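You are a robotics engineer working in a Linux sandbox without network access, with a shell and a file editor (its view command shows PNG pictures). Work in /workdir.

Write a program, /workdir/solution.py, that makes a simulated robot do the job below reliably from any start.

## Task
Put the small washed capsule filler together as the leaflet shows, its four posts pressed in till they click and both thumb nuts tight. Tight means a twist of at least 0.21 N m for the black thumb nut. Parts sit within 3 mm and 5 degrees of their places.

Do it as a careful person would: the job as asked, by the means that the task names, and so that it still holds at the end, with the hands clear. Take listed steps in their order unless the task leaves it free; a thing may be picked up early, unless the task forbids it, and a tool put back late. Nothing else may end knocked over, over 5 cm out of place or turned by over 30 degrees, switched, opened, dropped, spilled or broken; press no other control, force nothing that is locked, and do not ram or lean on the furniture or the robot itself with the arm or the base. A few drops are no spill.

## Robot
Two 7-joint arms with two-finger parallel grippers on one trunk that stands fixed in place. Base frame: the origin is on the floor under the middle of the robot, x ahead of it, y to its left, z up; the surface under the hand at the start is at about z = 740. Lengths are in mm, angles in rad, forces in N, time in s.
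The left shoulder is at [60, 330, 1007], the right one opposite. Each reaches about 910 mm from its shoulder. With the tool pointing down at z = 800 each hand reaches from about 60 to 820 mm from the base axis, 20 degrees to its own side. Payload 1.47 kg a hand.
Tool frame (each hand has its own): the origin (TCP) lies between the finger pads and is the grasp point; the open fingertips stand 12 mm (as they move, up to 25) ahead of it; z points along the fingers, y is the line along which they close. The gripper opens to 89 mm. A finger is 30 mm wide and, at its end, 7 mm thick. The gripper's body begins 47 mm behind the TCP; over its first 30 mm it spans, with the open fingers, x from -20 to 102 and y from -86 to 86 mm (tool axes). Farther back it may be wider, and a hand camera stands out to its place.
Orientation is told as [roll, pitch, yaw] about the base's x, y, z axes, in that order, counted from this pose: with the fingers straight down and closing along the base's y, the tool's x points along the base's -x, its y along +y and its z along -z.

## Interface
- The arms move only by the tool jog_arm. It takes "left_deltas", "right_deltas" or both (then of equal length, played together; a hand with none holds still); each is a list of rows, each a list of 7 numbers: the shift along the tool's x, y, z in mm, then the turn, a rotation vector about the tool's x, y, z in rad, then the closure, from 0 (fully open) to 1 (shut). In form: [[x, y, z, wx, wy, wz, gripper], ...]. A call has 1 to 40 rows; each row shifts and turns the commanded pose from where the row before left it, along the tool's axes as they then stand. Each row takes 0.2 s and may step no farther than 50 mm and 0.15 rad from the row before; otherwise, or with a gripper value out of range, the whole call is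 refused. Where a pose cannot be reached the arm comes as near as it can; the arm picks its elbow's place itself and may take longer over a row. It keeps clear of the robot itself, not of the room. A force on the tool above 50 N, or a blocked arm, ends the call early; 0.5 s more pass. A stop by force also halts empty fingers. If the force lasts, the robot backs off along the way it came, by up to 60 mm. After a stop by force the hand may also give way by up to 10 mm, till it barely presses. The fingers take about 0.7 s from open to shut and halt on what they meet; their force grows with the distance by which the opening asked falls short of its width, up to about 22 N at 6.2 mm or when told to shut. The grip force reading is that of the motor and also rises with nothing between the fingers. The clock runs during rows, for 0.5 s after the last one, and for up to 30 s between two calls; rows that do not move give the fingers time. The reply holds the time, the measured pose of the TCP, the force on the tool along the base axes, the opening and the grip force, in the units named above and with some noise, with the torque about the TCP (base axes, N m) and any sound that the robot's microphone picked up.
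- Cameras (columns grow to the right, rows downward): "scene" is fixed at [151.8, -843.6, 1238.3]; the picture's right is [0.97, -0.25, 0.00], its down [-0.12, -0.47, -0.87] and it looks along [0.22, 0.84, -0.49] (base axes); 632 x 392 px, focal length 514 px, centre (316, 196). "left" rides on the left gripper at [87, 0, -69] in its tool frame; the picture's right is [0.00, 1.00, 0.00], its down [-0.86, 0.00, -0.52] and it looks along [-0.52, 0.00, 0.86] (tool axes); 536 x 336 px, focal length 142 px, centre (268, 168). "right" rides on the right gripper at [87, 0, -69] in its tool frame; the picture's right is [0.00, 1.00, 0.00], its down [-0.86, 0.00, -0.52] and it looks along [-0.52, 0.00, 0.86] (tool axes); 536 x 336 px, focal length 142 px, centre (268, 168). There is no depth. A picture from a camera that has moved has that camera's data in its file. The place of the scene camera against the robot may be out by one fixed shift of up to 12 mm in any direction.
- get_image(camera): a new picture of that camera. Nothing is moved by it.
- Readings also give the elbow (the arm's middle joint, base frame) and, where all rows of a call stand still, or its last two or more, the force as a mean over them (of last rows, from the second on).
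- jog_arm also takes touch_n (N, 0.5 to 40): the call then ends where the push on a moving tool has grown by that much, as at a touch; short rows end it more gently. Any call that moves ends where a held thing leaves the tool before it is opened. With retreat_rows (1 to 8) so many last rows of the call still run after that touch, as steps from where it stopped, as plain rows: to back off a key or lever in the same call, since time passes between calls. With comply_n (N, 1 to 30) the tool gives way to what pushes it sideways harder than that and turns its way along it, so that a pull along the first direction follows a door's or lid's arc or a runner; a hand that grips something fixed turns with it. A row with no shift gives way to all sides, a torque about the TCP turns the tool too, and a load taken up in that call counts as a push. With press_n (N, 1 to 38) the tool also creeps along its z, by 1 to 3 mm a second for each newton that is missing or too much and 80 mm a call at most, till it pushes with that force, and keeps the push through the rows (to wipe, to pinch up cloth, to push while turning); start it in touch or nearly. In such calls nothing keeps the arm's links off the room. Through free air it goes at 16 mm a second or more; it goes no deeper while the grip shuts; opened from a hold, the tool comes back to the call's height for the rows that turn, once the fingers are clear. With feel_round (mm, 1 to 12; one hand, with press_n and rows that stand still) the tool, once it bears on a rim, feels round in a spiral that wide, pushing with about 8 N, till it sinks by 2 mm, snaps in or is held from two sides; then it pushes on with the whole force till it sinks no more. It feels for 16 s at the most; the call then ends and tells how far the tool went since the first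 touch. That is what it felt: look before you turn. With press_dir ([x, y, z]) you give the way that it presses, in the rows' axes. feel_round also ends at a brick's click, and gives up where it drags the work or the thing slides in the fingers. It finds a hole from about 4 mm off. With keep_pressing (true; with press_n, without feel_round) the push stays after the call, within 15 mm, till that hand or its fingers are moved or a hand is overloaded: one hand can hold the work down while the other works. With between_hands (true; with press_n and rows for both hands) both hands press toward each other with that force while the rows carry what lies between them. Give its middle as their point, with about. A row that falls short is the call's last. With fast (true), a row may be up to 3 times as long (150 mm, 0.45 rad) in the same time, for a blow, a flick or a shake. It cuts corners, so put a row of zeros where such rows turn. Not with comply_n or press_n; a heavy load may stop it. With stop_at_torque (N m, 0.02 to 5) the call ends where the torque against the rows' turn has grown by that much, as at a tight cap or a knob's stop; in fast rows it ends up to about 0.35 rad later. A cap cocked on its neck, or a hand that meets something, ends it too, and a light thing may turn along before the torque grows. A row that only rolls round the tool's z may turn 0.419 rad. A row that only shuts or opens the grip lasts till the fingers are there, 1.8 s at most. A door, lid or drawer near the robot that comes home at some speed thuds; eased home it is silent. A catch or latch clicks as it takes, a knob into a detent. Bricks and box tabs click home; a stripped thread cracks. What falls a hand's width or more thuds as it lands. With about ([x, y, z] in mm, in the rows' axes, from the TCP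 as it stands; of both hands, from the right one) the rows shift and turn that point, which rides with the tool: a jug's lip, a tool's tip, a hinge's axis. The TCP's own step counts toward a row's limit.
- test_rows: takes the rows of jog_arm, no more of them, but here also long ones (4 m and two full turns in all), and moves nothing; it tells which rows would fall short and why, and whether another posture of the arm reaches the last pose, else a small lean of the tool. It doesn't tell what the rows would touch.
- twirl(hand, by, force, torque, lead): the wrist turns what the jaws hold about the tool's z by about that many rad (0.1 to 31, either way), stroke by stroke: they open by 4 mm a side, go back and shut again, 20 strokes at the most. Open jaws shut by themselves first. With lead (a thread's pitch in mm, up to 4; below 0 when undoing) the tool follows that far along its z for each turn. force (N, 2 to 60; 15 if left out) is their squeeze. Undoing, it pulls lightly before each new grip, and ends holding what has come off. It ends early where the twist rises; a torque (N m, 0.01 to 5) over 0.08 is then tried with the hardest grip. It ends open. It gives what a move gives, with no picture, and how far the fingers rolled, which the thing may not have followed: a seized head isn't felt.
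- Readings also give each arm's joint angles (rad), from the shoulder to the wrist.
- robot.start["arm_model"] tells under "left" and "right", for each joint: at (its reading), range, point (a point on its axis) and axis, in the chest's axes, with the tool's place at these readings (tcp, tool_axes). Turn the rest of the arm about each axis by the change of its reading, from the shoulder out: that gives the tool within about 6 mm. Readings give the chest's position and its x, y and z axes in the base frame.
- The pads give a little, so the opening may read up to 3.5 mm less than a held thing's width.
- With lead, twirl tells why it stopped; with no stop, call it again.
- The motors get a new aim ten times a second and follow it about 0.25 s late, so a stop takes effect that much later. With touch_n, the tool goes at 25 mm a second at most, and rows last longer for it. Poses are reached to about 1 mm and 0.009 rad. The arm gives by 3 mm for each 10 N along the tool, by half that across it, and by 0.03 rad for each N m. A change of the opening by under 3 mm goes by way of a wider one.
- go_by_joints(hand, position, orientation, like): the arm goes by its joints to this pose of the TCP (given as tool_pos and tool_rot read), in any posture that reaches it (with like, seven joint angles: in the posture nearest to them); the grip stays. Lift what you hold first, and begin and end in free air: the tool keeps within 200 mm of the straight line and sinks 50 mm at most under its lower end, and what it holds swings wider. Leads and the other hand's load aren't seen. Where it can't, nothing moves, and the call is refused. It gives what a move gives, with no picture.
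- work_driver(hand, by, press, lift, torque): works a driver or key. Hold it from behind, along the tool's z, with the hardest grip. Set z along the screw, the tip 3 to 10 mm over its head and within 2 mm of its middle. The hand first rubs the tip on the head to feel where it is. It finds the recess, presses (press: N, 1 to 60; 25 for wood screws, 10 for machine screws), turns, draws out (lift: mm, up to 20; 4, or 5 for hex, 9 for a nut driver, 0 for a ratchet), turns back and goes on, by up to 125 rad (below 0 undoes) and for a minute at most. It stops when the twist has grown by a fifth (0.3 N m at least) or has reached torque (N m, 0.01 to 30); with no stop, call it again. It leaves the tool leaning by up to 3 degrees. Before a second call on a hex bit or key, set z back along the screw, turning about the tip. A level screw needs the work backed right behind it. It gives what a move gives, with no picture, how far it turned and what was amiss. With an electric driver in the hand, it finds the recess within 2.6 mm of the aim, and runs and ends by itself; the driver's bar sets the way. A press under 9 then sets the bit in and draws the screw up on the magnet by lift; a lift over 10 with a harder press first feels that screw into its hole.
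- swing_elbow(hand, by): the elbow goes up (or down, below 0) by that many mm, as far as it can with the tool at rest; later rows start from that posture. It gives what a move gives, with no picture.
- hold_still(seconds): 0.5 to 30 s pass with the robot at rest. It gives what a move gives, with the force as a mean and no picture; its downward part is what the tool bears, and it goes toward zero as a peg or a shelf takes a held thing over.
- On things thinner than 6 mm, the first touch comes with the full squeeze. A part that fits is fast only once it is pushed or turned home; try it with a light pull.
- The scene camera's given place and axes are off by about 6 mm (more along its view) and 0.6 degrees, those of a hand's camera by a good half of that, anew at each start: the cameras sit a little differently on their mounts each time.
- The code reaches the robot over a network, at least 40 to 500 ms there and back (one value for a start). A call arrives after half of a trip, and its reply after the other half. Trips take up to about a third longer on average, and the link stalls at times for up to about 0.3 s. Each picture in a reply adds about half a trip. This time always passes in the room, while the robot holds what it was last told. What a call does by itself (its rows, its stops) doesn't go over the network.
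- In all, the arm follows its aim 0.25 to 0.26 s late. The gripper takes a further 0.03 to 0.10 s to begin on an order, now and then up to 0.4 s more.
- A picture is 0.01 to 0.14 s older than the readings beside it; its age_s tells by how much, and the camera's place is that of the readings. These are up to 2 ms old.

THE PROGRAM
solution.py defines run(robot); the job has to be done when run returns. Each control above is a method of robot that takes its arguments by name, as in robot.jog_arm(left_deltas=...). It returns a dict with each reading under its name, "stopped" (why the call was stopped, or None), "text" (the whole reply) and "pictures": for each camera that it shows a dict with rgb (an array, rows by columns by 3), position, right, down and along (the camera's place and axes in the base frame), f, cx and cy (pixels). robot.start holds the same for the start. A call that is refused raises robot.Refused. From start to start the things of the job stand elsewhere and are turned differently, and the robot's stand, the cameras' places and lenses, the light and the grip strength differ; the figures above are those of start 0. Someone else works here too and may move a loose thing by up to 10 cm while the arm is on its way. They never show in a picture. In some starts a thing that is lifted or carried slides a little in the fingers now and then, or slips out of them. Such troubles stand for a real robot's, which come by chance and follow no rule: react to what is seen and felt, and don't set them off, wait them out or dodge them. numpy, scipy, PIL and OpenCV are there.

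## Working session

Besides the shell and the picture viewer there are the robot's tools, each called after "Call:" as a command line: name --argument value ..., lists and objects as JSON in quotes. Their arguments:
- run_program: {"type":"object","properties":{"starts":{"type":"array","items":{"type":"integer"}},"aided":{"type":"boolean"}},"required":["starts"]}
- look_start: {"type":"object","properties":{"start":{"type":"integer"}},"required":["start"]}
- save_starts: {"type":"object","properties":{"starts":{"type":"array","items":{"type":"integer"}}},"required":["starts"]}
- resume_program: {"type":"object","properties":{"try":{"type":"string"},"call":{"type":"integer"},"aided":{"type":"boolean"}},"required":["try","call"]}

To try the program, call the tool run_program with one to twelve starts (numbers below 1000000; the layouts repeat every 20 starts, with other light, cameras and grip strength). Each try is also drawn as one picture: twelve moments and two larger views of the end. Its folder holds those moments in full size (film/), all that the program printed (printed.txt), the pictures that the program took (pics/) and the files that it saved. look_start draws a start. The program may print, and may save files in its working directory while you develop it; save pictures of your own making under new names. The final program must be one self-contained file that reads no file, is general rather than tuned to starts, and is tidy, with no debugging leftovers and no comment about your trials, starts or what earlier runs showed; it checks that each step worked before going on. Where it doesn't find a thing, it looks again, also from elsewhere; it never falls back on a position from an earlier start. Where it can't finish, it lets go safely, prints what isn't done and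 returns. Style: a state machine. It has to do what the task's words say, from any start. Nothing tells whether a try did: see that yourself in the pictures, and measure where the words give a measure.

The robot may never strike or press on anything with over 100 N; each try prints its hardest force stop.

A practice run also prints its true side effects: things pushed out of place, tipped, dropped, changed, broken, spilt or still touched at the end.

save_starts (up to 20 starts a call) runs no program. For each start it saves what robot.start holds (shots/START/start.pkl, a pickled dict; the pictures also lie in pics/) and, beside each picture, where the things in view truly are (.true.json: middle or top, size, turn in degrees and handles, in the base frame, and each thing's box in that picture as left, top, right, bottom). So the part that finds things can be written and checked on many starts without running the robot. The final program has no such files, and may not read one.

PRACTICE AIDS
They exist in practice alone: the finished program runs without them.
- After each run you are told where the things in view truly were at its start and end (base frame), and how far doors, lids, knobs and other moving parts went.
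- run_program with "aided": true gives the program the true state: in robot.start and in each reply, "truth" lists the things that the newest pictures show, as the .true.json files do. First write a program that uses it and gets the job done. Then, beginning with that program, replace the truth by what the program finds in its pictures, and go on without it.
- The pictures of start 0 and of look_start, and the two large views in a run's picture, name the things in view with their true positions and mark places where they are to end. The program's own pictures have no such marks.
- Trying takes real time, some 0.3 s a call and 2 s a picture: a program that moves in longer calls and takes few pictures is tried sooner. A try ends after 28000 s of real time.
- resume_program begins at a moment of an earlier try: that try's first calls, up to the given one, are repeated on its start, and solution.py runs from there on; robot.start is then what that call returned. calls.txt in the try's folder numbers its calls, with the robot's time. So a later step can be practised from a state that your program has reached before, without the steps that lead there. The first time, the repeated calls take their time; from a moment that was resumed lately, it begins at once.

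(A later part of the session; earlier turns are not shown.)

```bash
cd /workdir && cat src/d_vision.py src/e_search.py
```

```text
# ---------------------------------------------------------------- pictures

def ramp(values, low, high):
    return np.clip((values - low) / (high - low), 0, 1)


def blurred(image, sigma):
    return cv2.GaussianBlur(image, (0, 0), sigma)


def sampled(image, pixels, how=cv2.INTER_LINEAR):
    """An image's values at a two-dimensional array of pixel positions; zero outside it."""
    return cv2.remap(image, pixels.astype(np.float32), None, how)


def edge_field(image, sigma):
    """Per pixel, the doubled angle of the colour gradient as a vector: long on thin clear edges, short on shading."""
    gx, gy = (cv2.Sobel(image, -1, *order) / 8 for order in ((1, 0), (0, 1)))
    xx, xy, yy = dot(gx, gx), dot(gx, gy), dot(gy, gy)
    vectors = np.stack([xx - yy, 2 * xy], -1) / (xx + yy + 10 ** 2)[..., None]
    return 1.4 * (blurred(vectors, sigma) - blurred(vectors, 2 * sigma + 3))


def doubled(normals):
    x, y = normals[..., 0], normals[..., 1]
    return np.stack([x * x - y * y, 2 * x * y], -1)


def camera_pose(picture):
    axes = np.stack([picture["right"], picture["down"], picture["along"]], 1)
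    return frame(picture["position"], Rotation.from_matrix(axes).as_rotvec())


class View:
    """A picture, the pose of its camera, and the prisms of the hand that stand in its way."""

    def __init__(self, picture, pose, blinds=()):
        self.image = blurred(picture["rgb"].astype(np.float32), 0.6)
        self.focal = picture["f"]
        self.centre = np.array([picture["cx"], picture["cy"]]) - 0.5
        self.pose = pose
        self.blinds = list(blinds)
        self.changed = self.compared = np.zeros(self.image.shape[:2], np.float32)
        self.cache = {}

    @property
    def eye(self):
        return self.pose[:3, 3]

    def without(self, shape):
        """The same view, for looking at the held shape that stands in its way."""
        view = copy.copy(self)
        view.blinds = [(prism, pose) for prism, pose in self.blinds if prism not in shape.prisms + shape.studs]
        return view

    def project(self, points, pose=None):
        pose = self.pose if pose is None else pose
        local = (points - pose[:3, 3]) @ pose[:3, :3]
        return local[..., :2] / np.maximum(local[..., 2:], 1e-3) * self.focal + self.centre

    def project_edges(self, points, ways):
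        """The pixels of edge points, and the normals of their edges in the picture."""
        pixels = self.project(points)
        along = unit(self.project(points + 0.3 * ways) - pixels)
        return pixels, along[..., ::-1] * (1, -1)

    def frames(self, pixels, border=3):
        return ((pixels > border) & (pixels < np.array(self.image.shape[1::-1]) - 1 - border)).all(-1)

    def clear_of(self, prisms, margin=3):
        """Per pixel, 1 where neither the picture's rim nor any of these prisms is near."""
        mask = np.pad(np.ones(np.array(self.image.shape[:2]) - 2, np.float32), 1)
        for prism, pose in prisms:
            corners = placed(pose, prism.grid(40)[0])
            corners = corners[placed(inv(self.pose), corners)[:, 2] > 1]
            if len(corners):
                cv2.fillConvexPoly(mask, cv2.convexHull(np.clip(self.project(corners), -5e3, 5e3).astype(np.int32)), 0)
        return cv2.erode(mask, np.ones((2 * margin + 1,) * 2))

    def unblocked(self):
        if "unblocked" not in self.cache:
            self.cache["unblocked"] = self.clear_of(self.blinds)
        return self.cache["unblocked"]

    def compare(self, earlier, floor, moved, known):
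        """Notes what differs from an earlier view from the same place.

        Soft shade does not count.  Where moved prisms were or are, it cannot be told; where known ones are, nothing
        is new."""
        rows, columns = np.indices(self.image.shape[:2])
        local = np.dstack([columns - self.centre[0], rows - self.centre[1], 0 * rows + self.focal])
        rays = unit(turned(self.pose, local))
        pixels = earlier.project(self.eye + rays * (floor - self.eye[2]) / np.minimum(rays[..., 2:], -0.1))
        before = sampled(earlier.image, pixels)
        gain = np.log((self.image.sum(-1) + 9) / (before.sum(-1) + 9))
        shade = cv2.medianBlur(np.clip(128 + 200 * gain, 0, 255).astype(np.uint8), 21)
        before *= np.exp((shade[..., None] - np.float32(127.5)) / 200)
        low, high = (spread(before, np.ones((3, 3))) for spread in (cv2.erode, cv2.dilate))
        self.changed = ramp(norm(self.image - np.clip(self.image, low, high)) / np.median(self.image), 0.04, 0.16)
        self.changed *= self.clear_of(known, margin=1)
        self.compared = self.clear_of(moved + self.blinds) * sampled(earlier.unblocked(), pixels)
        self.compared = np.maximum(self.compared, 1 - self.clear_of(known, margin=1))
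        self.cache = {}

    def news(self, reach=0):
        """Per pixel, from 0 to 1, whether it can show something that an earlier view did not."""
        return 1 - self.compared * (1 - cv2.dilate(self.changed, np.ones((2 * reach + 1,) * 2)))

    def edges(self, sigma):
        if sigma not in self.cache:
            self.cache[sigma] = edge_field(self.image, sigma) * blurred(self.news(2), sigma)[..., None]
        return self.cache[sigma]

    def likeness(self, colour):
        """Per pixel, from 0 to 1, how much it looks like this material.  Any change may be steel or bare card."""
        if self.cache.get("colour") != colour:
            like = self.material(colour) * self.news(1)
            if colour in ("steel", "none"):
                like = np.maximum(like, self.changed * self.compared)
            self.cache.update(colour=colour, likeness=blurred(like.astype(np.float32), 1.0))
        return self.cache["likeness"]

    def material(self, colour):
        red, green, blue = np.moveaxis(self.image + 8, -1, 0)
        bright = np.maximum(np.maximum(red, green), blue)
        dull = np.minimum(np.minimum(red, green), blue)
        usual = np.median(bright[:len(bright) // 2 + 30])
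        grey = ramp(dull / bright, 0.5, 0.7)
        if colour == "green":
            return ramp(1 - np.maximum(red, blue) / green, 0.05, 0.25)
        if colour == "orange":
            return ramp(1 - blue / red, 0.62, 0.75) * ramp(red / usual, 0.6, 0.9)
        if colour == "blue":
            return ramp(1 - red / blue, 0.45, 0.6) * ramp(1 - green / blue, 0.2, 0.35)
        if colour == "black":
            return ramp(bright / np.percentile(bright[:len(bright) // 2 + 30], 75), 0.72, 0.48) * grey
        if colour == "cream":
            return ramp(dull / usual, 0.75, 1.0) * grey
        if colour == "none":
            return np.zeros_like(red)
        ground = cv2.medianBlur(np.clip(self.image, 0, 255).astype(np.uint8), 45)
        stands_out = ramp(norm(self.image - ground) / usual, 0.05, 0.25) * grey
        if colour == "steel":
            glare = np.maximum(ramp(1 - np.maximum(red, blue) / green, 0.02, 0.08), ramp(blurred(dull, 1.5), 200, 235))
            return 0.5 * stands_out * (1 - glare)
        glitter = np.sqrt(np.maximum(cv2.cornerMinEigenVal(dull / usual, 5), 0))
        return (stands_out + 2 * ramp(glitter, 0.008, 0.05) * blurred(grey, 1.0)) / 3

    def edge_near(self, pixels, normals, reach):
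        """Along each normal: the way to the nearest clear edge, in pixels, and from 0 to 1 how clear it is."""
        steps = np.arange(-reach - 1, reach + 1.01, 0.25)
        profile = sampled(self.image, pixels[:, None] + steps[:, None] * normals[:, None], cv2.INTER_CUBIC)
        slope, steps = norm(profile[:, 4:] - profile[:, :-4]), steps[2:-2]
        before, here, after = slope[:, :-2], slope[:, 1:-1], slope[:, 2:]
        peaks = np.where((here >= before) & (here >= after), here, 0)
        best = np.argmax(peaks * np.exp(-0.5 * (steps[1:-1] / (0.7 * reach)) ** 2), 1)
        a, b, c, peak = (values[np.arange(len(best)), best] for values in (before, here, after, peaks))
        way = steps[1:-1][best] + 0.125 * np.clip((a - c) / (a - 2 * b + c - 1e-6), -2, 2)
        return way, ramp(peak, 3, 25)


# ---------------------------------------------------------------- fitting shapes to pictures

def nudged(pose, shape, steps, axes):
    """A pose shifted and turned about the shape's middle by six numbers each, given along these axes."""
    pivot = moved_to(axes, placed(pose, shape.middle))
    return pivot @ frame(steps[..., :3], steps[..., 3:]) @ inv(pivot) @ pose


@dataclass
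class Sight:
    """What one view can see of a shape, in the shape's frame."""
    view: View
    points: np.ndarray
    ways: np.ndarray
    bulk: np.ndarray
    halo: np.ndarray


def sights_of(shape, pose, views, others):
    """For each view that sees the shape at about this pose, the edges and the material that nothing hides."""
    sights = []
    for view in views:
        eye = placed(inv(pose), view.eye)
        points, ways = shape.contour(eye)
        room = others + view.blinds
        at, inner = placed(pose, points), placed(pose, shape.bulk)
        seen = view.frames(view.project(at)) & ~Solids(room + shape.at(pose)).hide(view.eye, at)
        covers = [(prism, pose) for prism in shape.covers]
        bare = view.frames(view.project(inner)) & ~Solids(room + covers).hide(view.eye, inner)
        halo = shape.surround(eye)
        free = ~Solids(view.blinds).hide(view.eye, placed(pose, halo))
        if seen.sum() >= 8 and bare.any() and free.any():
            sights.append(Sight(view, points[seen], ways[seen], shape.bulk[bare], halo[free]))
    return sights


def agreement(shape, poses, sights, sigma, most=90):
    """How well the pictures bear out each pose: by the edges' directions, and by the material's look."""
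    edges, looks, weights = [], [], []
    for sight in sights:
        some = np.linspace(0, len(sight.points) - 1, min(most, len(sight.points))).astype(int)
        pixels, normals = sight.view.project_edges(placed(poses, sight.points[some]), turned(poses, sight.ways[some]))
        edges.append(dot(sampled(sight.view.edges(sigma), pixels), doubled(normals)).mean(1))
        inside, beside = (sampled(sight.view.likeness(shape.colour), sight.view.project(placed(poses, cloud))).mean(1)
                          for cloud in (sight.bulk, sight.halo))
        looks.append(inside - beside)
        weights.append(len(sight.points) / norm(sight.view.eye - poses[0, :3, 3]))
    return np.average(edges, 0, weights), np.average(looks, 0, weights)


def home_in(shape, pose, views, others, spread, axes=np.eye(4), crowd=500):
    """The pose within about this spread that the pictures bear out best, by a shrinking random search."""
    rng = np.random.default_rng(0)
    spread = np.asarray(spread, float)
    mean, cov = np.zeros(6), np.diag(spread ** 2)
    for round_, sigma in enumerate(np.repeat((2.5, 1.4, 0.7), 3)):
        if round_ % 3 == 0:
            sights = sights_of(shape, nudged(pose, shape, mean, axes), views, others)
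            if not sights:
                return pose
        steps = rng.multivariate_normal(mean, cov, crowd * (4 if round_ == 0 else 1), check_valid="ignore")
        edges, looks = agreement(shape, nudged(pose, shape, steps, axes), sights, sigma)
        merit = edges + looks - 0.003 * ((steps / spread) ** 2).sum(1)
        best = steps[np.argsort(-merit)[:crowd // 20]]
        mean, cov = best[:len(best) // 2].mean(0), 1.3 * np.cov(best.T) + 0.05 * cov
    return nudged(pose, shape, mean, axes)


def measure_edges(sight, pose, reach):
    """Where the picture shows each of the sight's edge points: pixel, normal and weight."""
    pixels, normals = sight.view.project_edges(placed(pose, sight.points), turned(pose, sight.ways))
    way, clear = sight.view.edge_near(pixels, normals, reach)
    return pixels + way[:, None] * normals, normals, clear


def sharpen(shape, pose, views, others, spread, axes=np.eye(4)):
    """The pose that lays the shape's edges on those of the pictures to a fraction of a pixel."""
    steps = np.zeros(6)
    for reach in (2.5, 1.5, 1.5):
        now = nudged(pose, shape, steps, axes)
        sights = sights_of(shape, now, views, others)
        found = [measure_edges(sight, now, reach) for sight in sights]

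        def misfit(trial):
            there = nudged(pose, shape, trial, axes)
            errors = [weight * dot(sight.view.project(placed(there, sight.points)) - pixels, normals)
                      for sight, (pixels, normals, weight) in zip(sights, found)]
            return np.concatenate([softened(error) for error in errors] + [trial / spread])

        steps = least_squares(misfit, steps, x_scale=spread, max_nfev=12).x
    return nudged(pose, shape, steps, axes)


def softened(errors):
    """Pixel errors rescaled so that least squares minds the large ones little."""
    return np.sign(errors) * np.sqrt(np.log1p((errors / 0.5) ** 2))


def evidence(shape, pose, views, others):
    """How well the edges and the material's look bear a pose out; both zero where nothing sees it."""
    sights = sights_of(shape, pose, views, others)
    if not sights:
        return 0.0, 0.0
    edges, looks = agreement(shape, pose[None], sights, 0.7, most=1000)
    return edges[0], looks[0]


def snugness(shape, pose, views, others):
    """The share of the shape's edges that have a clear edge of their own direction within a pixel."""
    shares, weights = [0.0], [1e-9]
    for sight in sights_of(shape, pose, views, others):
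        pixels, normals = sight.view.project_edges(placed(pose, sight.points), turned(pose, sight.ways))
        way, clear = sight.view.edge_near(pixels, normals, 1.5)
        shown = unit(sampled(sight.view.edges(0.7), (pixels + way[:, None] * normals)[None])[0])
        shares.append(np.mean(clear * np.maximum(dot(shown, doubled(normals)), 0) ** 2 * np.exp(-(way / 0.7) ** 2)))
        weights.append(len(pixels) / norm(sight.view.eye - pose[:3, 3]))
    return np.average(shares, weights=weights)


def fit_mount(shape, pose, views, tools, mount):
    """The camera's pose on the tool with which all views of a level shape at a known height agree, and its pose."""
    seen = []
    for view in views:
        rough = home_in(shape, pose, [view], [], (8, 8, 6, 0.02, 0.02, 0.03), crowd=1500)
        fine = sharpen(shape, rough, [view], [], np.array((3, 3, 3, 0.02, 0.02, 0.02)))
        seen += [(sight, tools[views.index(view)], measure_edges(sight, fine, 1.5))
                 for sight in sights_of(shape, fine, [view], [])]

    def unpack(trial):
        return mount @ frame(trial[:3], trial[3:6]), nudged(pose, shape, trial[6:], np.eye(4))

    def errors(trial):
        camera, there = unpack(trial)
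        return np.concatenate([weight * dot(sight.view.project(placed(there, sight.points), tool @ camera) - pixels,
                                            normals) for sight, tool, (pixels, normals, weight) in seen])

    scale = np.array([8, 8, 8, 0.02, 0.02, 0.02, 30, 30, 0.02, 0.002, 0.002, 0.1])
    steps = least_squares(lambda trial: np.append(errors(trial), trial / scale), np.zeros(12), x_scale=scale,
                          loss="soft_l1").x
    steps = least_squares(lambda trial: np.append(softened(errors(trial)), trial / scale), steps, x_scale=scale).x
    return unpack(steps)


# ---------------------------------------------------------------- searching the table

class PlanView:
    """Several views laid over one another on a level plane, where only what lies in that plane stays sharp."""

    def __init__(self, views, centre, half, cell, z, colour):
        axes = [middle + np.arange(-reach, reach, cell) for middle, reach in zip(centre, half)]
        self.points = np.stack(np.meshgrid(*axes, [z], indexing="ij"), -1)[:, :, 0]
        self.cell = cell
        total, weights = 0.0, 1e-12
        for view in views:
            pixels = view.project(self.points)
            weight = sampled(view.unblocked(), pixels) * (view.eye[2] - z) / norm(self.points - view.eye) ** 4
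            edges = edge_field(sampled(view.image, pixels), 0.7) * sampled(view.news(2), pixels)[..., None]
            layers = np.dstack([edges, sampled(view.likeness(colour), pixels)])
            total, weights = total + layers * weight[..., None], weights + weight
        self.layers = (total / weights[..., None]).astype(np.float32)

    def match(self, points, ways, bulk, halo):
        """For each cell, the agreement of these edges, this material and its surround when laid around it."""
        reach = int(np.abs(np.vstack([points, bulk, halo])[:, :2]).max() / self.cell) + 2
        pattern = np.zeros((2 * reach + 1, 2 * reach + 1, 3), np.float32)
        for where, layers, values in ((points, slice(0, 2), doubled(ways[:, :2] * (1, -1)) / len(points)),
                                      (bulk, slice(2, 3), 1 / len(bulk)), (halo, slice(2, 3), -1 / len(halo))):
            rows, columns = (np.round(where[:, :2] / self.cell).astype(int) + reach).T
            np.add.at(pattern[..., layers], (rows, columns), values)
        return sum(cv2.filter2D(self.layers[..., k], -1, pattern[..., k], borderType=cv2.BORDER_CONSTANT)
                   for k in range(3))


def at_rest(shape, rest):
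    """The shape in this attitude, its middle over the origin and its lowest point at height zero."""
    middle = placed(rest, shape.middle)
    return shift(-middle[0], -middle[1], -placed(rest, shape.skin)[:, 2].min()) @ rest


def seen_from_above(shape, pose):
    """The height of most edges that show from above; and those edges, the material and its surround."""
    eye = np.array([0, 0, 1e4])
    points, ways = shape.contour(placed(inv(pose), eye))
    halo = placed(pose, shape.surround(placed(inv(pose), eye)))
    points, ways = placed(pose, points), turned(pose, ways)
    seen = ~Solids(shape.at(pose)).hide(eye, points) & (np.abs(ways[:, 2]) < 0.5)
    level = np.median(points[seen, 2])
    seen &= np.abs(points[:, 2] - level) < max(5, 0.7 * level * (tilt(pose) > 1))
    return level, (points[seen], unit(ways[seen] * (1, 1, 0)), placed(pose, shape.bulk), halo)


def likely_poses(shape, rest, views, centre, half, floors, cell=2.0):
    """The poses in this attitude, on floors of these heights, at which the views look like the shape; best first."""
    pose = at_rest(shape, rest)
    level, pattern = seen_from_above(shape, pose)
    yaws = np.linspace(0, 2 * PI, 2 * int(np.clip(shape.size / cell, 8, 48)), endpoint=False)
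    if shape.turns > 2 and abs(rest[2, 2]) > 0.99:
        yaws = yaws[:1]
    elif shape.reversible or (shape.turns == 2 and tilt(rest) == 0):
        yaws = yaws[:len(yaws) // 2]
    found = []
    for floor in floors:
        plan = PlanView(views, centre, half, cell, floor + level, shape.colour)
        merit, best = -np.inf, 0.0
        for yaw in yaws:
            match = plan.match(*(turned(about_z(yaw), some) for some in pattern))
            merit, best = np.maximum(match, merit), np.where(match > merit, yaw, best)
        peaks = (merit == ndimage.maximum_filter(merit, int(14 / cell))) & (merit > 0.15)
        found += zip(merit[peaks], plan.points[peaks] - level * UP, best[peaks])
    return (frame(at, yaw * UP) @ pose for _, at, yaw in sorted(found, key=lambda entry: -entry[0]))
```

```bash
cd /workdir && cat src/f_bench.py src/g_arm.py
```

```text
# ---------------------------------------------------------------- what is known of the bench

@dataclass(eq=False)
class Thing:
    """A thing at its pose.  Merit tells how well the pictures bore that pose out; fumbles counts failed grasps."""
    shape: Shape
    pose: np.ndarray
    merit: float = 0.0
    racked: bool = False
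    fumbles: int = 0

    @property
    def middle(self):
        return placed(self.pose, self.shape.middle)

    @property
    def prisms(self):
        return self.shape.at(self.pose)

    @property
    def is_clear(self):
        return self.merit > 1.3 * self.shape.faint

    def is_about_at(self, other):
        points = self.shape.bulk
        return other.shape is self.shape and norm(placed(self.pose, points) - placed(other.pose, points)).max() < 4


def merit_of(thing):
    return thing.merit


# How far a pose may be off, in x, y, z and in the turns about them.
RACK_PLAY = np.array([1.5, 1.5, 0.7, 0.004, 0.004, 0.02])
LEVEL = np.array([3, 3, 0.7, 0.004, 0.004, 0.2])
LEANING = np.array([4, 4, 4, 0.2, 0.2, 0.08])
TOPPLED = np.array([4, 4, 4, 0.5, 0.5, 0.3])


def appraised(shape, pose, views, others):
    return Thing(shape, pose, sum(evidence(shape, pose, views, others)))


def examine(shape, pose, views, others, spread, axes=np.eye(4)):
    """The thing as the views show it, near this pose."""
    views = sorted(views, key=lambda view: norm(view.eye - pose[:3, 3]))[:5]
    rough = max((appraised(shape, trial, views, others)
                 for trial in (pose, home_in(shape, pose, views, others, spread, axes))), key=merit_of)
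    for _ in range(2 if shape.repeats else 0):
        # Glare spoils a plate's colour, so mainly its edges decide between poses a row of holes apart.
        trials = [rough.pose] + [rough.pose @ step for step in shape.repeats]
        best = max(trials, key=lambda trial: np.dot(evidence(shape, trial, views, others), (1, 0.3)))
        rough = appraised(shape, best, views, others)
    if shape is SPRING and tilt(rough.pose) > 0.3:
        return rough
    pose = sharpen(shape, rough.pose, views, others, np.minimum(spread, (2, 2, 2, 0.1, 0.1, 0.1)), axes)
    fine = appraised(shape, pose, views, others)
    return fine if fine.merit > rough.merit - 0.05 else rough


def tipping(shape, pose):
    """The rotation vector that brings a pose into the shape's nearest attitude of rest."""
    ups = turned(pose, [(rest @ symmetry)[2, :3] for rest in shape.rests for symmetry in shape.symmetries()])
    up = ups[np.argmax(ups[:, 2])]
    return np.arccos(min(up[2], 1)) * unit(np.cross(up, UP))


def squared_up(thing):
    """A round thing's pose, spun about its axis so that its x is horizontal-ahead or, when it lies, uppermost.

    A washer's rim has eight flats that do not show in the pictures: after each fumble they are guessed anew."""
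    if thing.shape.turns <= 2:
        return thing.pose
    wanted = (UP if 0.3 < tilt(thing.pose) < PI - 0.3 else np.array([1.0, 0, 0])) @ thing.pose[:3, :3]
    return thing.pose @ about_z(np.arctan2(wanted[1], wanted[0]) + 0.3 * thing.fumbles * (thing.shape is WASHER))


class Room:
    """What a hand has to keep clear of: as solids, and as a skyline that is widened all round."""
    CELL, HALF = 4.0, 700.0

    def __init__(self, things, table):
        self.solids = Solids([item for thing in things for item in thing.prisms] + [(TABLE, table)])
        self.corner = table[:2, 3] - self.HALF
        points = np.vstack([placed(thing.pose, thing.shape.skin) for thing in things])
        tops = np.full((int(2 * self.HALF / self.CELL),) * 2, table[2, 3] + BOARD_TOP + SPRING.height, np.float32)
        np.maximum.at(tops, self.cells(points), points[:, 2])
        self.tops = cv2.dilate(tops, cv2.getStructuringElement(cv2.MORPH_ELLIPSE, (9, 9)))

    def cells(self, points):
        cells = np.clip((points[..., :2] - self.corner) / self.CELL, 0, 2 * self.HALF / self.CELL - 1).astype(int)
        return cells[..., 0], cells[..., 1]

    def overlap(self, points):
        """How far each point lies under the skyline."""
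        return self.tops[self.cells(points)] - points[..., 2]

    def over(self, pose, cloud, margin):
        """The pose, raised if need be so that these points of it are this far over the skyline."""
        return raised(pose, max(0, self.overlap(placed(pose, cloud)).max() + margin))

    def clearance(self, points):
        """The least gap between the points and the solids; heights are known better, and count fourfold."""
        return self.solids.gaps(points[self.overlap(points) > -8], steep=4).min(initial=8.0)


class Bench:
    """The table with the drying board, the leaflet and all parts whose places are known."""

    def __init__(self, board_pose):
        self.board = Thing(BOARD, board_pose)
        self.leaflet = Thing(LEAFLET, board_pose @ PROPPED)
        self.parts = [Thing(shape, board_pose @ pose) for shape, pose in RACKED]

    @property
    def board_top(self):
        return self.board.pose[2, 3] + BOARD_TOP

    @property
    def ground(self):
        return [self.board.pose[2, 3], self.board_top]

    def prisms(self, *without):
        things = [thing for thing in [self.board, self.leaflet] + self.parts if thing not in without]
        return [item for thing in things for item in thing.prisms] + [(TABLE, self.board.pose)]

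    def room(self, *without):
        things = [thing for thing in [self.board, self.leaflet] + self.parts if thing not in without]
        return Room(things, self.board.pose)

    def floors(self, centre, half):
        """The heights of the broad level surfaces around a spot."""
        axes = [np.linspace(middle - reach, middle + reach, 25) for middle, reach in zip(centre, half)]
        spots = np.stack(np.meshgrid(*axes, [0]), -1).reshape(-1, 3)
        levels, counts = np.unique(np.round(Solids(self.prisms(self.leaflet)).heights(spots)), return_counts=True)
        floors = []
        for level in levels[np.argsort(-counts)][:np.sum(counts >= 6)]:
            if all(abs(level - floor) > 3 for floor in floors):
                floors.append(level)
        return floors

    def of_shape(self, shape):
        return [part for part in self.parts if part.shape is shape]

    def take_stock(self, views):
        """Fits the board and the leaflet, and notes which parts are in their racks."""
        pose = home_in(KIT, self.board.pose, views, [], (5, 5, 0.01, 0.001, 0.001, 0.02))
        pose = sharpen(KIT, pose, views, [], RACK_PLAY * (1, 1, 0.02, 0.1, 0.1, 1))
        self.board.pose = level_at(pose, self.board.pose[2, 3])
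        self.parts = [Thing(shape, self.board.pose @ pose, racked=True) for shape, pose in RACKED]
        others = self.prisms(self.leaflet)
        pose = home_in(LEAFLET, self.leaflet.pose, views, others, (30, 35, 0.5, 0.003, 0.003, 0.14), crowd=1200)
        self.leaflet.pose = sharpen(LEAFLET, pose, views, others, np.array((5, 5, 0.5, 0.003, 0.01, 0.03)))
        for part in list(self.parts):
            if not self.in_its_rack(part, views):
                self.parts.remove(part)

    def in_its_rack(self, part, views):
        seen = examine(part.shape, part.pose, views, self.prisms(part), RACK_PLAY)
        part.merit = seen.merit
        return seen.merit > 0.8 * part.shape.faint and norm(seen.middle - part.middle) < 3

    def rested(self, shape, pose):
        """The pose tipped into the nearest attitude of rest, and set on the highest thing that is under its middle."""
        pose = nudged(pose, shape, np.append(np.zeros(3), tipping(shape, pose)), np.eye(4))
        middle, lowest = placed(pose, shape.middle), placed(pose, shape.skin)[:, 2].min()
        floors = Solids(self.prisms(self.leaflet)).near(middle, shape.size + 30).heights(placed(pose, shape.bulk))
        floors = floors[floors < middle[2] + 2]
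        return raised(pose, floors.max() - lowest) if len(floors) else pose

    def unsunk(self, thing):
        """The thing, raised out of what bears it if its fit has put it a little too low."""
        points = placed(thing.pose, thing.shape.skin)
        depths = Solids(self.prisms(self.leaflet)).near(thing.middle, thing.shape.size).heights(points) - points[:, 2]
        return replace(thing, pose=raised(thing.pose, depths[depths < 2.5].max(initial=0)))

    def confirm(self, part, views):
        """Fits a part afresh to close views, in whichever way it lies; strikes it off if they do not show it.

        Bright steel and the thin card hardly show in their racks: there the fingers have to tell."""
        if part.racked and (self.in_its_rack(part, views) or part.shape.faint <= 0.5):
            return True
        self.parts.remove(part)
        part.racked = False
        seen = self.closely(part, views) if views else None
        if seen is None or seen.merit < part.shape.faint:
            return False
        part.pose, part.merit = seen.pose, seen.merit
        self.parts.append(part)
        return True

    def closely(self, part, views):
        """How a part lies that is about at its pose: at rest, unless it fits clearly better leaning on something."""
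        shape, others = part.shape, self.prisms()

        def fit(pose, spread):
            return examine(shape, pose, views, others, spread)

        @functools.lru_cache(maxsize=None)
        def score(thing):
            return thing.merit + shape.crisp * snugness(shape, thing.pose, views, others)

        fits = [fit(part.pose, LEVEL if shape.size < 30 else LEANING)]
        if shape not in PLATES:
            floors = self.floors(part.middle, (shape.size, shape.size))
            fits += self.search(shape, views, part.middle, (shape.size + 12,) * 2, floors, 1)
        likeliest = max(fits, key=score)
        level = fit(self.rested(shape, likeliest.pose), LEVEL)
        if level.merit < 1.1 or shape.crisp:
            fits.append(fit(likeliest.pose, TOPPLED))
        if shape.size < 20 and shape.crisp and max(score(seen) - seen.merit for seen in fits) < 0.5 * shape.crisp:
            fits += [fit(shift(*likeliest.middle) @ about_z(yaw) @ about_y(lean) @ shift(*-shape.middle), TOPPLED / 2)
                     for lean in (0.5, 1.1) for yaw in np.arange(6) * PI / 3]
        ahead = [seen for seen in map(self.unsunk, fits)
                 if score(seen) > score(level) + (shape.vague if self.could_lie(seen) else 0.3 + 0.1 * shape.crisp)]
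        best = max([level] + ahead, key=score)
        if shape is POST and tilt(best.pose) > 0.5:
            # Only the edges at its ends tell which way round a fallen post lies.
            both = [best, fit(best.pose @ shift(0, 0, shape.height) @ FLIP, LEVEL)]
            best = max(both, key=lambda seen: score(seen) - evidence(shape, seen.pose, views, others)[1])
        return replace(best, merit=(best.merit + score(best) - 0.3 * shape.crisp) / 2)

    def is_borne(self, thing, roughly):
        """Whether the thing's middle is over what it touches, and it is either at rest or leans on something."""
        outside = placed(thing.pose, thing.shape.skin)
        gaps = Solids(self.prisms()).near(thing.middle, thing.shape.size + 5).gaps(outside).min(0, initial=9)
        ways = about_z(PI / 6 * np.arange(12))[:, :3, 0]
        over = ((outside[gaps < 3 + 3 * roughly] - thing.middle) @ ways.T).max(0, initial=-99).min()
        leans = np.any((gaps < 2.5 + 3 * roughly) & (outside[:, 2] - outside[:, 2].min() > gaps + 1))
        return over > -4 - 0.6 * roughly * thing.shape.size and (leans or norm(tipping(thing.shape, thing.pose)) < 0.06)

    def could_lie(self, thing, roughly=False):
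        """Whether the thing is borne by the table or what is on it, and nothing else is in its place or on top of it."""
        shape, middle = thing.shape, thing.middle
        near = Solids(self.prisms()).near(middle, shape.size + 5)
        buried = near.heights([middle])[0] > placed(thing.pose, shape.skin)[:, 2].max() + 4
        within = near.gaps(placed(thing.pose, shape.bulk)).min(0, initial=0) < -1
        sunk = within.mean() > (0.3 if roughly else 0.12 if shape.size > 30 else 0.06)
        taken = any(norm(part.middle - middle) < 0.6 * min(shape.size, part.shape.size) + 3
                    for part in self.parts if part.shape.size < 2 * shape.size)
        fallen = placed(inv(self.board.pose), middle)[0] < TABLE_EDGE
        return not (buried or sunk or taken or fallen) and self.is_borne(thing, roughly)

    def search(self, shape, views, centre, half, floors, count, dismissed=(), enough=np.inf):
        """Up to so many things that look like the shape and are not known yet, the likeliest first.

        The less usual attitudes are not tried once enough things have shown clearly."""
        found, others, large = [], self.prisms(), shape.size > 30
        for k, rest in enumerate(shape.sought or shape.rests):
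            poses = (pose for pose in likely_poses(shape, rest, views, centre, half, floors)
                     if self.could_lie(Thing(shape, pose), roughly=large))
            for pose in itertools.islice(poses, 2 * count + 2 if k < 2 else 3):
                level = examine(shape, pose, views, others, LEVEL)
                found.append(level)
                if large and level.merit > 0.4 * shape.faint:
                    found.append(self.unsunk(examine(shape, level.pose, views, others, LEANING)))
            found = self.distinct(found, dismissed)
            if not shape.sought and sum(thing.is_clear for thing in found) >= enough:
                break
        return found[:count]

    def distinct(self, things, dismissed):
        """The likeliest of these things at each spot, where it could lie and has not been dismissed."""
        kept = []
        for thing in sorted(things, key=merit_of, reverse=True):
            fresh = all(norm(thing.middle - other.middle) > thing.shape.size for other in kept) \
                and all(norm(thing.middle - spot) > 5 for spot in dismissed)
            if fresh and self.could_lie(thing):
                kept.append(thing)
        return kept


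# ---------------------------------------------------------------- the arms

class Mishap(Exception):
    """Something went otherwise than planned; the job goes on from a fresh look."""


class Dropped(Mishap):
    """The held part has left the fingers."""


SLIDE = 12.0


class Arm:
    """One arm with its gripper and its camera.  A held part is its load, posed in the tool's frame."""

    def __init__(self, robot, name):
        self.robot, self.name = robot, name
        self.side = 1 if name == "left" else -1
        self.shoulder = np.array([60.0, 330.0 * self.side, 1007.0])
        self.home = pointing_down((330, 480 * self.side, 1020), 0.9 * self.side)
        self.closure = 0.0
        self.load, self.clicked, self.tangled = None, False, False
        self.note(robot.start)
        self.mount = inv(self.pose) @ camera_pose(robot.start["pictures"][name])

    def note(self, reply):
        turn = Rotation.from_euler("xyz", reply[f"{self.name}_tool_rot"]).as_rotvec()
        self.pose = frame(reply[f"{self.name}_tool_pos"], turn) @ DOWN
        self.width = reply[f"{self.name}_grip_width"]
        self.roll = reply[f"{self.name}_joint angles"][6]
        self.stopped = reply["stopped"] or ""
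        self.clicked |= "snap" in str(reply.get("heard"))

    @property
    def load_pose(self):
        return self.pose @ self.load.pose

    # -- what the arm can reach

    def outward(self, pose):
        """The horizontal way from the shoulder to the wrist."""
        return (pose[:3, 3] - 230 * pose[:3, 2] - self.shoulder)[:2]

    def bearing(self, pose):
        return np.arctan2(*self.outward(pose)[::-1])

    def winding(self, pose):
        """About how far the last joint stands from its lower stop at a pose."""
        return (self.side * (heading(pose @ DOWN) - self.bearing(pose)) + 0.2) % (2 * PI) - 0.2

    def strain(self, pose):
        """Zero for a pose well within reach, up to about 1 at its limits, infinite beyond them."""
        reach, winding = norm(self.outward(pose)), self.winding(pose)
        if not (215 < reach < 716 and 0.1 < winding < 5.8):
            return np.inf
        return ramp(reach, 650, 716) + ramp(reach, 280, 215) + 0.5 * ramp(abs(winding - 2.95), 2.5, 2.85)

    def route(self, waypoints, step, turn_step=0.14):
        """Poses in straight lines through the waypoints, turning the way round that the wrist allows."""
        poses = [self.pose]
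        winding = self.roll + PI + wrap(self.winding(self.pose) - self.roll - PI)
        for end in waypoints:
            start = poses[-1]
            yaws = [heading(pose @ DOWN) for pose in (start, end)]
            leans = [turn_of(about_z(-yaw) @ pose @ DOWN) for yaw, pose in zip(yaws, (start, end))]
            turn = wrap(yaws[1] - yaws[0])
            winding += self.side * (turn - wrap(self.bearing(end) - self.bearing(start)))
            laps = int(winding < -0.4) - int(winding > 6.3) if abs(turn) > 0.2 else 0
            turn, winding = turn + self.side * 2 * PI * laps, winding + 2 * PI * laps
            count = int(np.ceil(max(distance(start, end) / step, (abs(turn) + norm(leans[1] - leans[0])) / turn_step)))
            for share in np.arange(1, count + 1) / max(count, 1):
                at = start[:3, 3] + share * (end[:3, 3] - start[:3, 3])
                lean = leans[0] + share * (leans[1] - leans[0])
                poses.append(frame(at, (yaws[0] + share * turn) * UP) @ frame(turn=lean) @ DOWN)
        return np.array(poses)

    def rows(self, poses):
        steps = inv(poses[:-1]) @ poses[1:]
        return [[*map(float, step[:3, 3]), *map(float, turn_of(step)), self.closure] for step in steps]

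    def reaches(self, *waypoints):
        try:
            reply = self.robot.test_rows(**{f"{self.name}_deltas": self.rows(self.route(waypoints, 200, 0.7))})
        except self.robot.Refused:
            return False
        return "every row is in reach" in reply

    # -- moving

    def jog(self, rows, **guards):
        """Plays rows, and tells whether they ran to their end."""
        for first in range(0, len(rows), 40):
            self.note(self.robot.jog_arm(**{f"{self.name}_deltas": rows[first:first + 40]}, **guards))
            if self.load and self.width < 3:
                raise Dropped(f"the {self.load.shape.name} left the fingers")
            if self.stopped:
                return False
        return True

    def move(self, *waypoints, step=40):
        if not self.jog(self.rows(self.route(waypoints, step))):
            why = self.stopped
            self.wait()
            raise Mishap(f"the {self.name} arm was {why}")

    def probe(self, target, touch, step=2):
        """Moves slowly toward a pose, and tells whether it touched something on the way."""
        return not self.jog(self.rows(self.route([target], step)), touch_n=touch)

    def wait(self, rows=3, **guards):
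        return self.jog([[0, 0, 0, 0, 0, 0, self.closure]] * rows, **guards)

    def press_down(self, force, rows=5, **guards):
        self.wait(rows, press_n=force, press_dir=[float(value) for value in -self.pose[2, :3]], **guards)

    def settle(self, target, point=(0, 0, 0), within=0.5):
        """Nudges the tool until this point of it stands where it would at the target pose."""
        for gain in (1, 0.9, 0.7, 0.7, 0.6, 0.6):
            error, turn = placed(target, point) - placed(self.pose, point), turn_of(inv(self.pose) @ target)
            if norm(error * (1, 1, 0.5)) <= within and norm(turn) < 0.012:
                return
            swung = self.pose @ shift(*point) @ frame(turn=gain * turn * (norm(turn) > 0.006)) @ inv(shift(*point))
            self.move(shift(*gain * error) @ swung, step=5)
        if norm(placed(target, point) - placed(self.pose, point)) > 3:
            self.tangled = True
            raise Mishap(f"the {self.name} arm does not get to its pose")

    def travel(self, target, room, opening=None):
        """Goes up as far as the skyline asks, across, and down to the target."""
        if opening is not None:
            self.closure = closure_for(opening)
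        poses = self.route([target], 12, 0.1)
        lacking = room.overlap(placed(poses, self.cloud())).max(1) + 12
        if (lacking < 0).all():
            return self.move(target)
        cruise = (poses[:, 2, 3] + lacking).max()
        start, end = (raised(pose, max(0, cruise - pose[2, 3])) for pose in (self.pose, target))
        if end[2, 3] - target[2, 3] > 5 and distance(start, end) > 60:
            self.move(start, end)
            return self.move(end, target, step=15)
        return self.move(start, end, target, step=40 if distance(start, end) > 60 else 15)

    def unwind(self):
        """From free air to its home, in the posture that leaves the joints the most room: the elbow straight up."""
        self.tangled = False
        like = [-self.side * self.bearing(self.home), -0.6, 0, 2.4, 0, 1.3, self.winding(self.home) - PI]
        self.note(self.robot.go_by_joints(hand=self.name, position=self.home[:3, 3].tolist(),
                                          orientation=[0, 0, float(heading(self.home @ DOWN))],
                                          like=[float(angle) for angle in like]))

    def cloud(self):
        """Points all over the gripper, in the tool's frame: on the way to the opening asked for, or with its load as
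        far down as that may have slid."""
        if self.load:
            slid = placed(shift(0, 0, SLIDE) @ self.load.pose, self.load.shape.skin)
            return np.vstack([gripper_skin(round(self.width))[::2], slid])
        widths = np.linspace(self.width, OPEN * (1 - self.closure), 3)
        return np.vstack([gripper_skin(width)[::2] for width in set(np.round(widths))])

    # -- turning a nut

    def roll_by(self, angle, lead=0.0, **guards):
        """Rolls about the fingers, following a thread of this pitch; tells whether nothing stopped it."""
        count = int(np.ceil(abs(angle) / 0.82))
        rolling = [[0, 0, 0, 0, 0, float(angle / count / 2), self.closure]] * count if count else []
        sinking = [[0, 0, float(lead * angle / (2 * PI)), 0, 0, 0, self.closure]] if lead else []
        return self.jog(rolling + sinking + rolling, **guards)

    def spin(self, angle, opening):
        """Runs the nut between the fingers down by this angle, stroke by stroke; tells how far that sinks it."""
        axis, done = self.pose[:3, 3].copy(), 0.0
        while done < angle - 0.3:
            self.roll_by(self.side * self.roll - 2.5)
            sunk = axis - THREAD_PITCH * done / (2 * PI) * UP
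            self.settle(pointing_down(sunk, heading(self.pose @ DOWN)), (0, 0, 20), within=0.6)
            self.shut()
            before = self.roll
            free = self.roll_by(min(5.0, angle - done), THREAD_PITCH, stop_at_torque=0.12)
            done += abs(self.roll - before)
            self.open_to(opening)
            if not free:
                break
        return THREAD_PITCH * done / (2 * PI)

    def tighten(self, torque):
        """Turns the nut between the fingers until it resists with this torque; tells how far that was."""
        rolled = 0.0
        for _ in range(3):
            reply = self.robot.twirl(hand=self.name, by=12, torque=torque, lead=THREAD_PITCH)
            self.note(reply)
            self.closure = closure_for(self.width)
            rolled += float(reply.get("fingers rolled") or 0)
            if "torque asked for" in self.stopped:
                return rolled
        raise Mishap("a thumb nut does not get tight")

    # -- the fingers and the camera

    def open_to(self, width):
        self.load, self.closure = None, closure_for(width)
        self.wait(2)

    def shut(self):
        self.closure = 1.0
        self.wait(2)

    def ease_onto(self, width):
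        """Closes lightly and in two steps on a thin thing, which would flip if the fingers shut on it at once."""
        for asked in (width + 2.4, width - 1.6):
            self.closure = closure_for(asked)
            self.wait(2)

    def view(self, picture):
        blinds = [(prism, self.pose) for prism in finger_prisms(self.width) + PALM]
        return View(picture, self.pose @ self.mount, blinds + (self.load.shape.at(self.load_pose) if self.load else []))

    def look(self):
        return self.view(self.robot.get_image(camera=self.name)["pictures"][self.name])

    def viewpoint(self, eye, attitude, room):
        """The tool's pose in this attitude with the camera at this place, or as much higher as the skyline asks."""
        return room.over(moved_to(attitude, eye - turned(attitude, self.mount[:3, 3])), self.cloud(), 16)


def closure_for(width):
    return float(np.clip(1 - width / OPEN, 0, 1))
```

```bash
cd /workdir && cat src/h_plan.py
```

```text
# ---------------------------------------------------------------- the leaflet's steps, and ways to hold the parts

@dataclass(eq=False)
class Place:
    """Where a part is put, in the base's frame.

    entry: the height of the part's underside at which it first meets what guides it.
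    drop:  how far above the place it may be let go, to slide the rest of the way.
    touch: the force that counts as a touch.
    slack: how far above the place the pictures may put it when it is there.
    """
    shape: Shape
    pose: np.ndarray
    entry: float
    drop: float = 3.0
    touch: float = 6.0
    slack: float = 3.0
    part: Thing = None


POST_TOP = BASE_TOP - TENON + POST.height
SPRING_SEAT = BASE_TOP + 5
DECK = SPRING_SEAT + SPRING.height + LONG_PLATE.height
NUT_SEAT = DECK + WASHER.height
NUT_START = STUD_TOP - 7
CAPPED = DECK + MIDDLE_PLATE.height + CAPPING_PLATE.height
TIGHT = 0.3


def leaflet_steps():
    def centred(shape, z):
        return [Place(shape, shift(0, 0, z), POST_TOP, drop=12, slack=2.2)]

    return [[Place(POST, shift(x, y, BASE_TOP - TENON), BASE_TOP, drop=7, touch=5) for x, y in POST_SPOTS],
            centred(EJECTOR, BASE_TOP),
            [Place(SPRING, shift(x, y, SPRING_SEAT), POST_TOP, drop=45, touch=4, slack=9) for x, y in POST_SPOTS],
            centred(LONG_PLATE, DECK - LONG_PLATE.height),
            [Place(WASHER, shift(x, y, DECK), STUD_TOP, drop=10, touch=3, slack=5) for x, y in STUD_SPOTS],
            [Place(NUT, shift(x, y, NUT_START), STUD_TOP, drop=3.5, touch=3, slack=4) for x, y in STUD_SPOTS],
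            centred(MIDDLE_PLATE, DECK),
            centred(CAPPING_PLATE, DECK + MIDDLE_PLATE.height),
            centred(GUARD_FRAME, CAPPED),
            [Place(CARD, shift(-47, 0, BASE_TOP), 27.5, touch=3)],
            [Place(TAMPER, shift(0, 0, CAPPED - 8), CAPPED + GUARD_FRAME.height, touch=4)]]


@dataclass(eq=False)
class Hold:
    """A way to grip a part: the tool's pose in the part's frame, the width between the pads, and a reluctance."""
    grip: np.ndarray
    width: float
    cost: float


def hold(width, tips, cost=0.0, lean=0.0, yaw=0.0):
    """The hold that has the middle of the fingertips at this point of the part."""
    return Hold(shift(*tips) @ about_z(yaw) @ about_y(lean) @ DOWN @ shift(0, 0, -tip_depth(width)), width, cost)


def standing_holds(radius, high, highest):
    """Holds on an upright round part; those higher up, off the middle or leaning are for tight corners."""
    holds = [hold(2 * radius, (0, 0, 2)), hold(2 * radius, (0, 0, 5), 0.3)]
    for z, cost in ((high, 1.0), (highest, 2.0)):
        holds += [hold(2 * radius, (aside, 0, z), cost + abs(aside) / 12) for aside in (0, -6, 6, -11, 11)]
    return holds + [hold(2 * radius, (0, 0, high), 1.8, lean) for lean in (-0.35, 0.35)]


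def lying_holds(width, axis, slanted, crosswise):
    """Holds on a part that lies with its axis this high, at these spots along it.

    At 45 degrees, by the fingers' corners, it can be set upright; from straight above it can only be moved."""
    corner, bottom = 15 * np.sqrt(0.5), 1.3 - axis
    holds = [hold(width, (bottom + corner, 0, z - corner), 1.5 + k / 3, PI / 4) for k, z in enumerate(slanted)]
    holds += [hold(width, (bottom, 0, z), 3 + k / 2, PI / 2) for k, z in enumerate(crosswise)]
    return holds + [spun(way, PI) for way in holds]


def leaning_holds(width, z, leans, depths, asides):
    """Holds on a part that has toppled any way.  The fingertips pass this height on its axis by each depth."""
    return [hold(width, turned(about_y(side * lean), (side * aside, 0, -depth)) + z * UP,
                 1.5 + lean + 0.6 * k + abs(aside) / 9, side * lean)
            for lean in leans for side in (-1, 1) for k, depth in enumerate(depths) for aside in asides]


def spun(way, angle):
    return replace(way, grip=way.grip @ about_z(angle))


# The deeper a part sits between the pads, the farther it can slide there without falling.
PLATE_HOLDS = [hold(58, (0, along, tips), cost + abs(along) / 16, yaw=PI / 2)
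               for tips, cost in ((-7, 0), (-3, 1), (1.2, 2), (3, 4)) for along in (0, -14, 14, -28, 28)]
# A washer that lies flat is pinched by the low corners of leaning fingers, which bear on the ground.
PINCH = hold(14.6, (1 - 15 * np.cos(0.25), 0, 0.7 + 15 * np.sin(0.25)), 1.5, 0.25)
SCREWING = hold(26.8, (0, 0, 4))
HOLDS = {
    POST: [hold(10, (0, 0, z), cost) for cost, z in enumerate((31, 43, 55))]
    + lying_holds(10, 5, (62, 50, 72), (45, 25, 65, 12, 74)),
    SPRING: standing_holds(7.5, 11, 14.5) + lying_holds(15, 7.5, (10, 13, 7), (10, 16, 4, 21, -1))
    + [spun(hold(20, (-6.2, 0, 10), 5, PI / 2), side * PI / 2) for side in (-1, 1)],
    WASHER: [hold(14.6, (0, 0, -5), yaw=PI / 8), hold(14.6, (0, 0, -2), 0.8, yaw=PI / 8), PINCH],
    NUT: standing_holds(13.4, 8, 11) + leaning_holds(26.8, 10.5, (0.5, 0.8, 1.1, 1.57), (8, 4), (0, -4, 4, -9, 9))
    + leaning_holds(26.8, 10.5, (2.55,), (2.8,), (12,)),
    CARD: [hold(70, (aside, 0, z), cost) for aside in (-5, 5) for z, cost in ((28, 0), (39, 1))]
    + lying_holds(70, 3.6, (47,), (47, 35)),
    TAMPER: [hold(12, (0, 0, z), cost, lean, PI / 2)
             for z, cost, lean in ((16, 0, 0), (22, 0.6, 0), (26, 1.5, -0.35), (26, 1.5, 0.35))]
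    + leaning_holds(58, 30, (0.5, 0.8, 1.57), (6, 3, -1), (0, -4)),
    **dict.fromkeys(PLATES, PLATE_HOLDS),
}


@dataclass(eq=False)
class Plan:
    """With which arm and hold a part is taken and where it is let go, and how wide the fingers open for each."""
    arm: Arm
    hold: Hold
    grasp: np.ndarray
    opening: float
    goal: np.ndarray
    release: float

    @property
    def ends(self):
        return np.array([self.grasp, self.goal @ self.hold.grip])

    @property
    def attitudes(self):
        return self.ends[:, :3, :3]


def crowding(room, tool, width, slacks):
    """How tight it is for the fingers, from zero to infinite, with the best of these slacks a side; and the opening."""
    tightest = room.clearance(placed(tool, gripper_skin(width)))
    best = (np.inf, width)
    for slack in slacks if tightest > 1.2 else ():
        gap = min(tightest, slack + 1, room.clearance(placed(tool, gripper_skin(width + 2 * slack))))
        if gap > 1.2:
            best = min(best, (8 / gap - 1, width + 2 * slack))
        if gap >= min(tightest, slack):
            break
    return best


def is_workable(tool, arm):
    return tool[2, 2] < -0.5 and np.isfinite(arm.strain(tool))


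@dataclass(eq=False)
class Goal:
    """Poses in any of which a part may be left, and how far above them it may be let go."""
    poses: list
    drop: float = 0.0


class Planner:
    """Finds ways to bring a part to a goal.  The first of the arms is preferred; grasps tried before are shunned."""

    def __init__(self, part, bench, arms, shunned):
        self.part, self.shape, self.bench, self.room = part, part.shape, bench, bench.room(part)
        self.arms, self.shunned = arms, shunned
        self.takes, self.leaves = (functools.lru_cache(maxsize=None)(lambda *given, ways=ways: list(ways(*given)))
                                   for ways in (self.ways_to_take, self.ways_to_leave))

    def ways_to_take(self, part, way, arm):
        """Each feasible grasp with this hold: its cost, the tool's pose and the opening."""
        for tool in squared_up(part) @ np.array(self.shape.symmetries()) @ way.grip:
            if abs(tool[2, 1]) < (0.14 if self.shape.turns > 2 else 0.6) and is_workable(tool, arm):
                cost, opening = crowding(self.room, tool, way.width, (7, 4, 2.7))
                cost += sum(distance(tool, old) < 8 and dot(tool[:3, 1], old[:3, 1]) ** 2 > 0.8 for old in self.shunned)
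                if np.isfinite(cost):
                    yield cost + arm.strain(tool) + 0.08 * abs(arm.winding(tool) - arm.winding(arm.pose)), tool, opening

    def release(self, way, pose, height):
        cost, opening = crowding(self.room, raised(pose, height) @ way.grip, way.width, (4, 2.5))
        return cost + 0.01 * height, opening, height

    def ways_to_leave(self, goal, way, arm):
        """Each feasible release with this hold: its cost, the part's pose and the opening."""
        for pose in goal.poses:
            tool = pose @ way.grip
            if abs(tool[2, 1]) < 0.14 and is_workable(tool, arm):
                heights = {share * goal.drop for share in (0, 0.4, 0.8)}
                cost, release, height = min(self.release(way, pose, height) for height in heights)
                if np.isfinite(cost):
                    yield cost + arm.strain(tool), raised(pose, height), release

    def plans(self, part, goal):
        """Plans that differ from one another, the easiest first."""
        plans, ways = [], sorted(HOLDS[self.shape], key=lambda way: way.cost)
        for way, (rank, arm) in itertools.product(ways, enumerate(self.arms)):
            if len(plans) > 8 and min(cost for cost, _ in plans) < way.cost + 0.4 * rank + 3:
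                continue
            for take, grasp, opening in self.takes(part, way, arm):
                for leave, pose, release in self.leaves(goal, way, arm):
                    turning = abs(arm.winding(pose @ way.grip) - arm.winding(grasp))
                    cost = way.cost + take + leave + 0.1 * turning + 0.4 * rank
                    plans.append((cost, Plan(arm, way, grasp, opening, pose, release)))
        distinct = []
        for _, plan in sorted(plans, key=lambda entry: entry[0]):
            alike = [old for old in distinct if old.arm is plan.arm]
            if len(alike) < 8 and not any(np.allclose(plan.attitudes, old.attitudes, atol=0.4) for old in alike):
                distinct.append(plan)
        return distinct

    def free_spots(self, rest):
        """Poses in which the part would rest thus on the board or the table with ample room, the nearest first."""
        shape, middle, board = self.shape, self.part.middle, self.bench.board
        spots = placed(board.pose, [(x, y, 0) for x in range(-140, 170, 25) for y in range(-450, 450, 25)])
        margins = 22 * np.array([(0, 0, 0), (1, 0, 0), (-1, 0, 0), (0, 1, 0), (0, -1, 0)])
        for at in spots[np.argsort(norm(spots - middle))]:
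            near = self.room.solids.near(at, shape.size + 130)
            for yaw in np.arange(8 if shape.turns <= 2 or tilt(rest) else 1) * PI / 4:
                resting = about_z(yaw) @ at_rest(shape, rest)
                heights = near.heights((placed(resting, shape.bulk)[:, None] + margins).reshape(-1, 3) + at)
                if np.ptp(heights) < 1 and heights[0] < self.bench.board_top + 1 and norm((at - middle)[:2]) > 25:
                    yield shift(at[0], at[1], heights[0]) @ resting

    def detours(self, goal):
        """Plans that bring the part to a free spot from which there is a way to the goal; last, by a short fall."""
        for drop, rest in itertools.product((0, 16), self.shape.rests[:2]):
            for spot in itertools.islice(self.free_spots(rest), 0, 200, 7):
                plans = self.plans(self.part, Goal([spot @ symmetry for symmetry in self.shape.symmetries()], drop))
                if plans and self.plans(Thing(self.shape, spot), goal):
                    yield from plans[:3]
```

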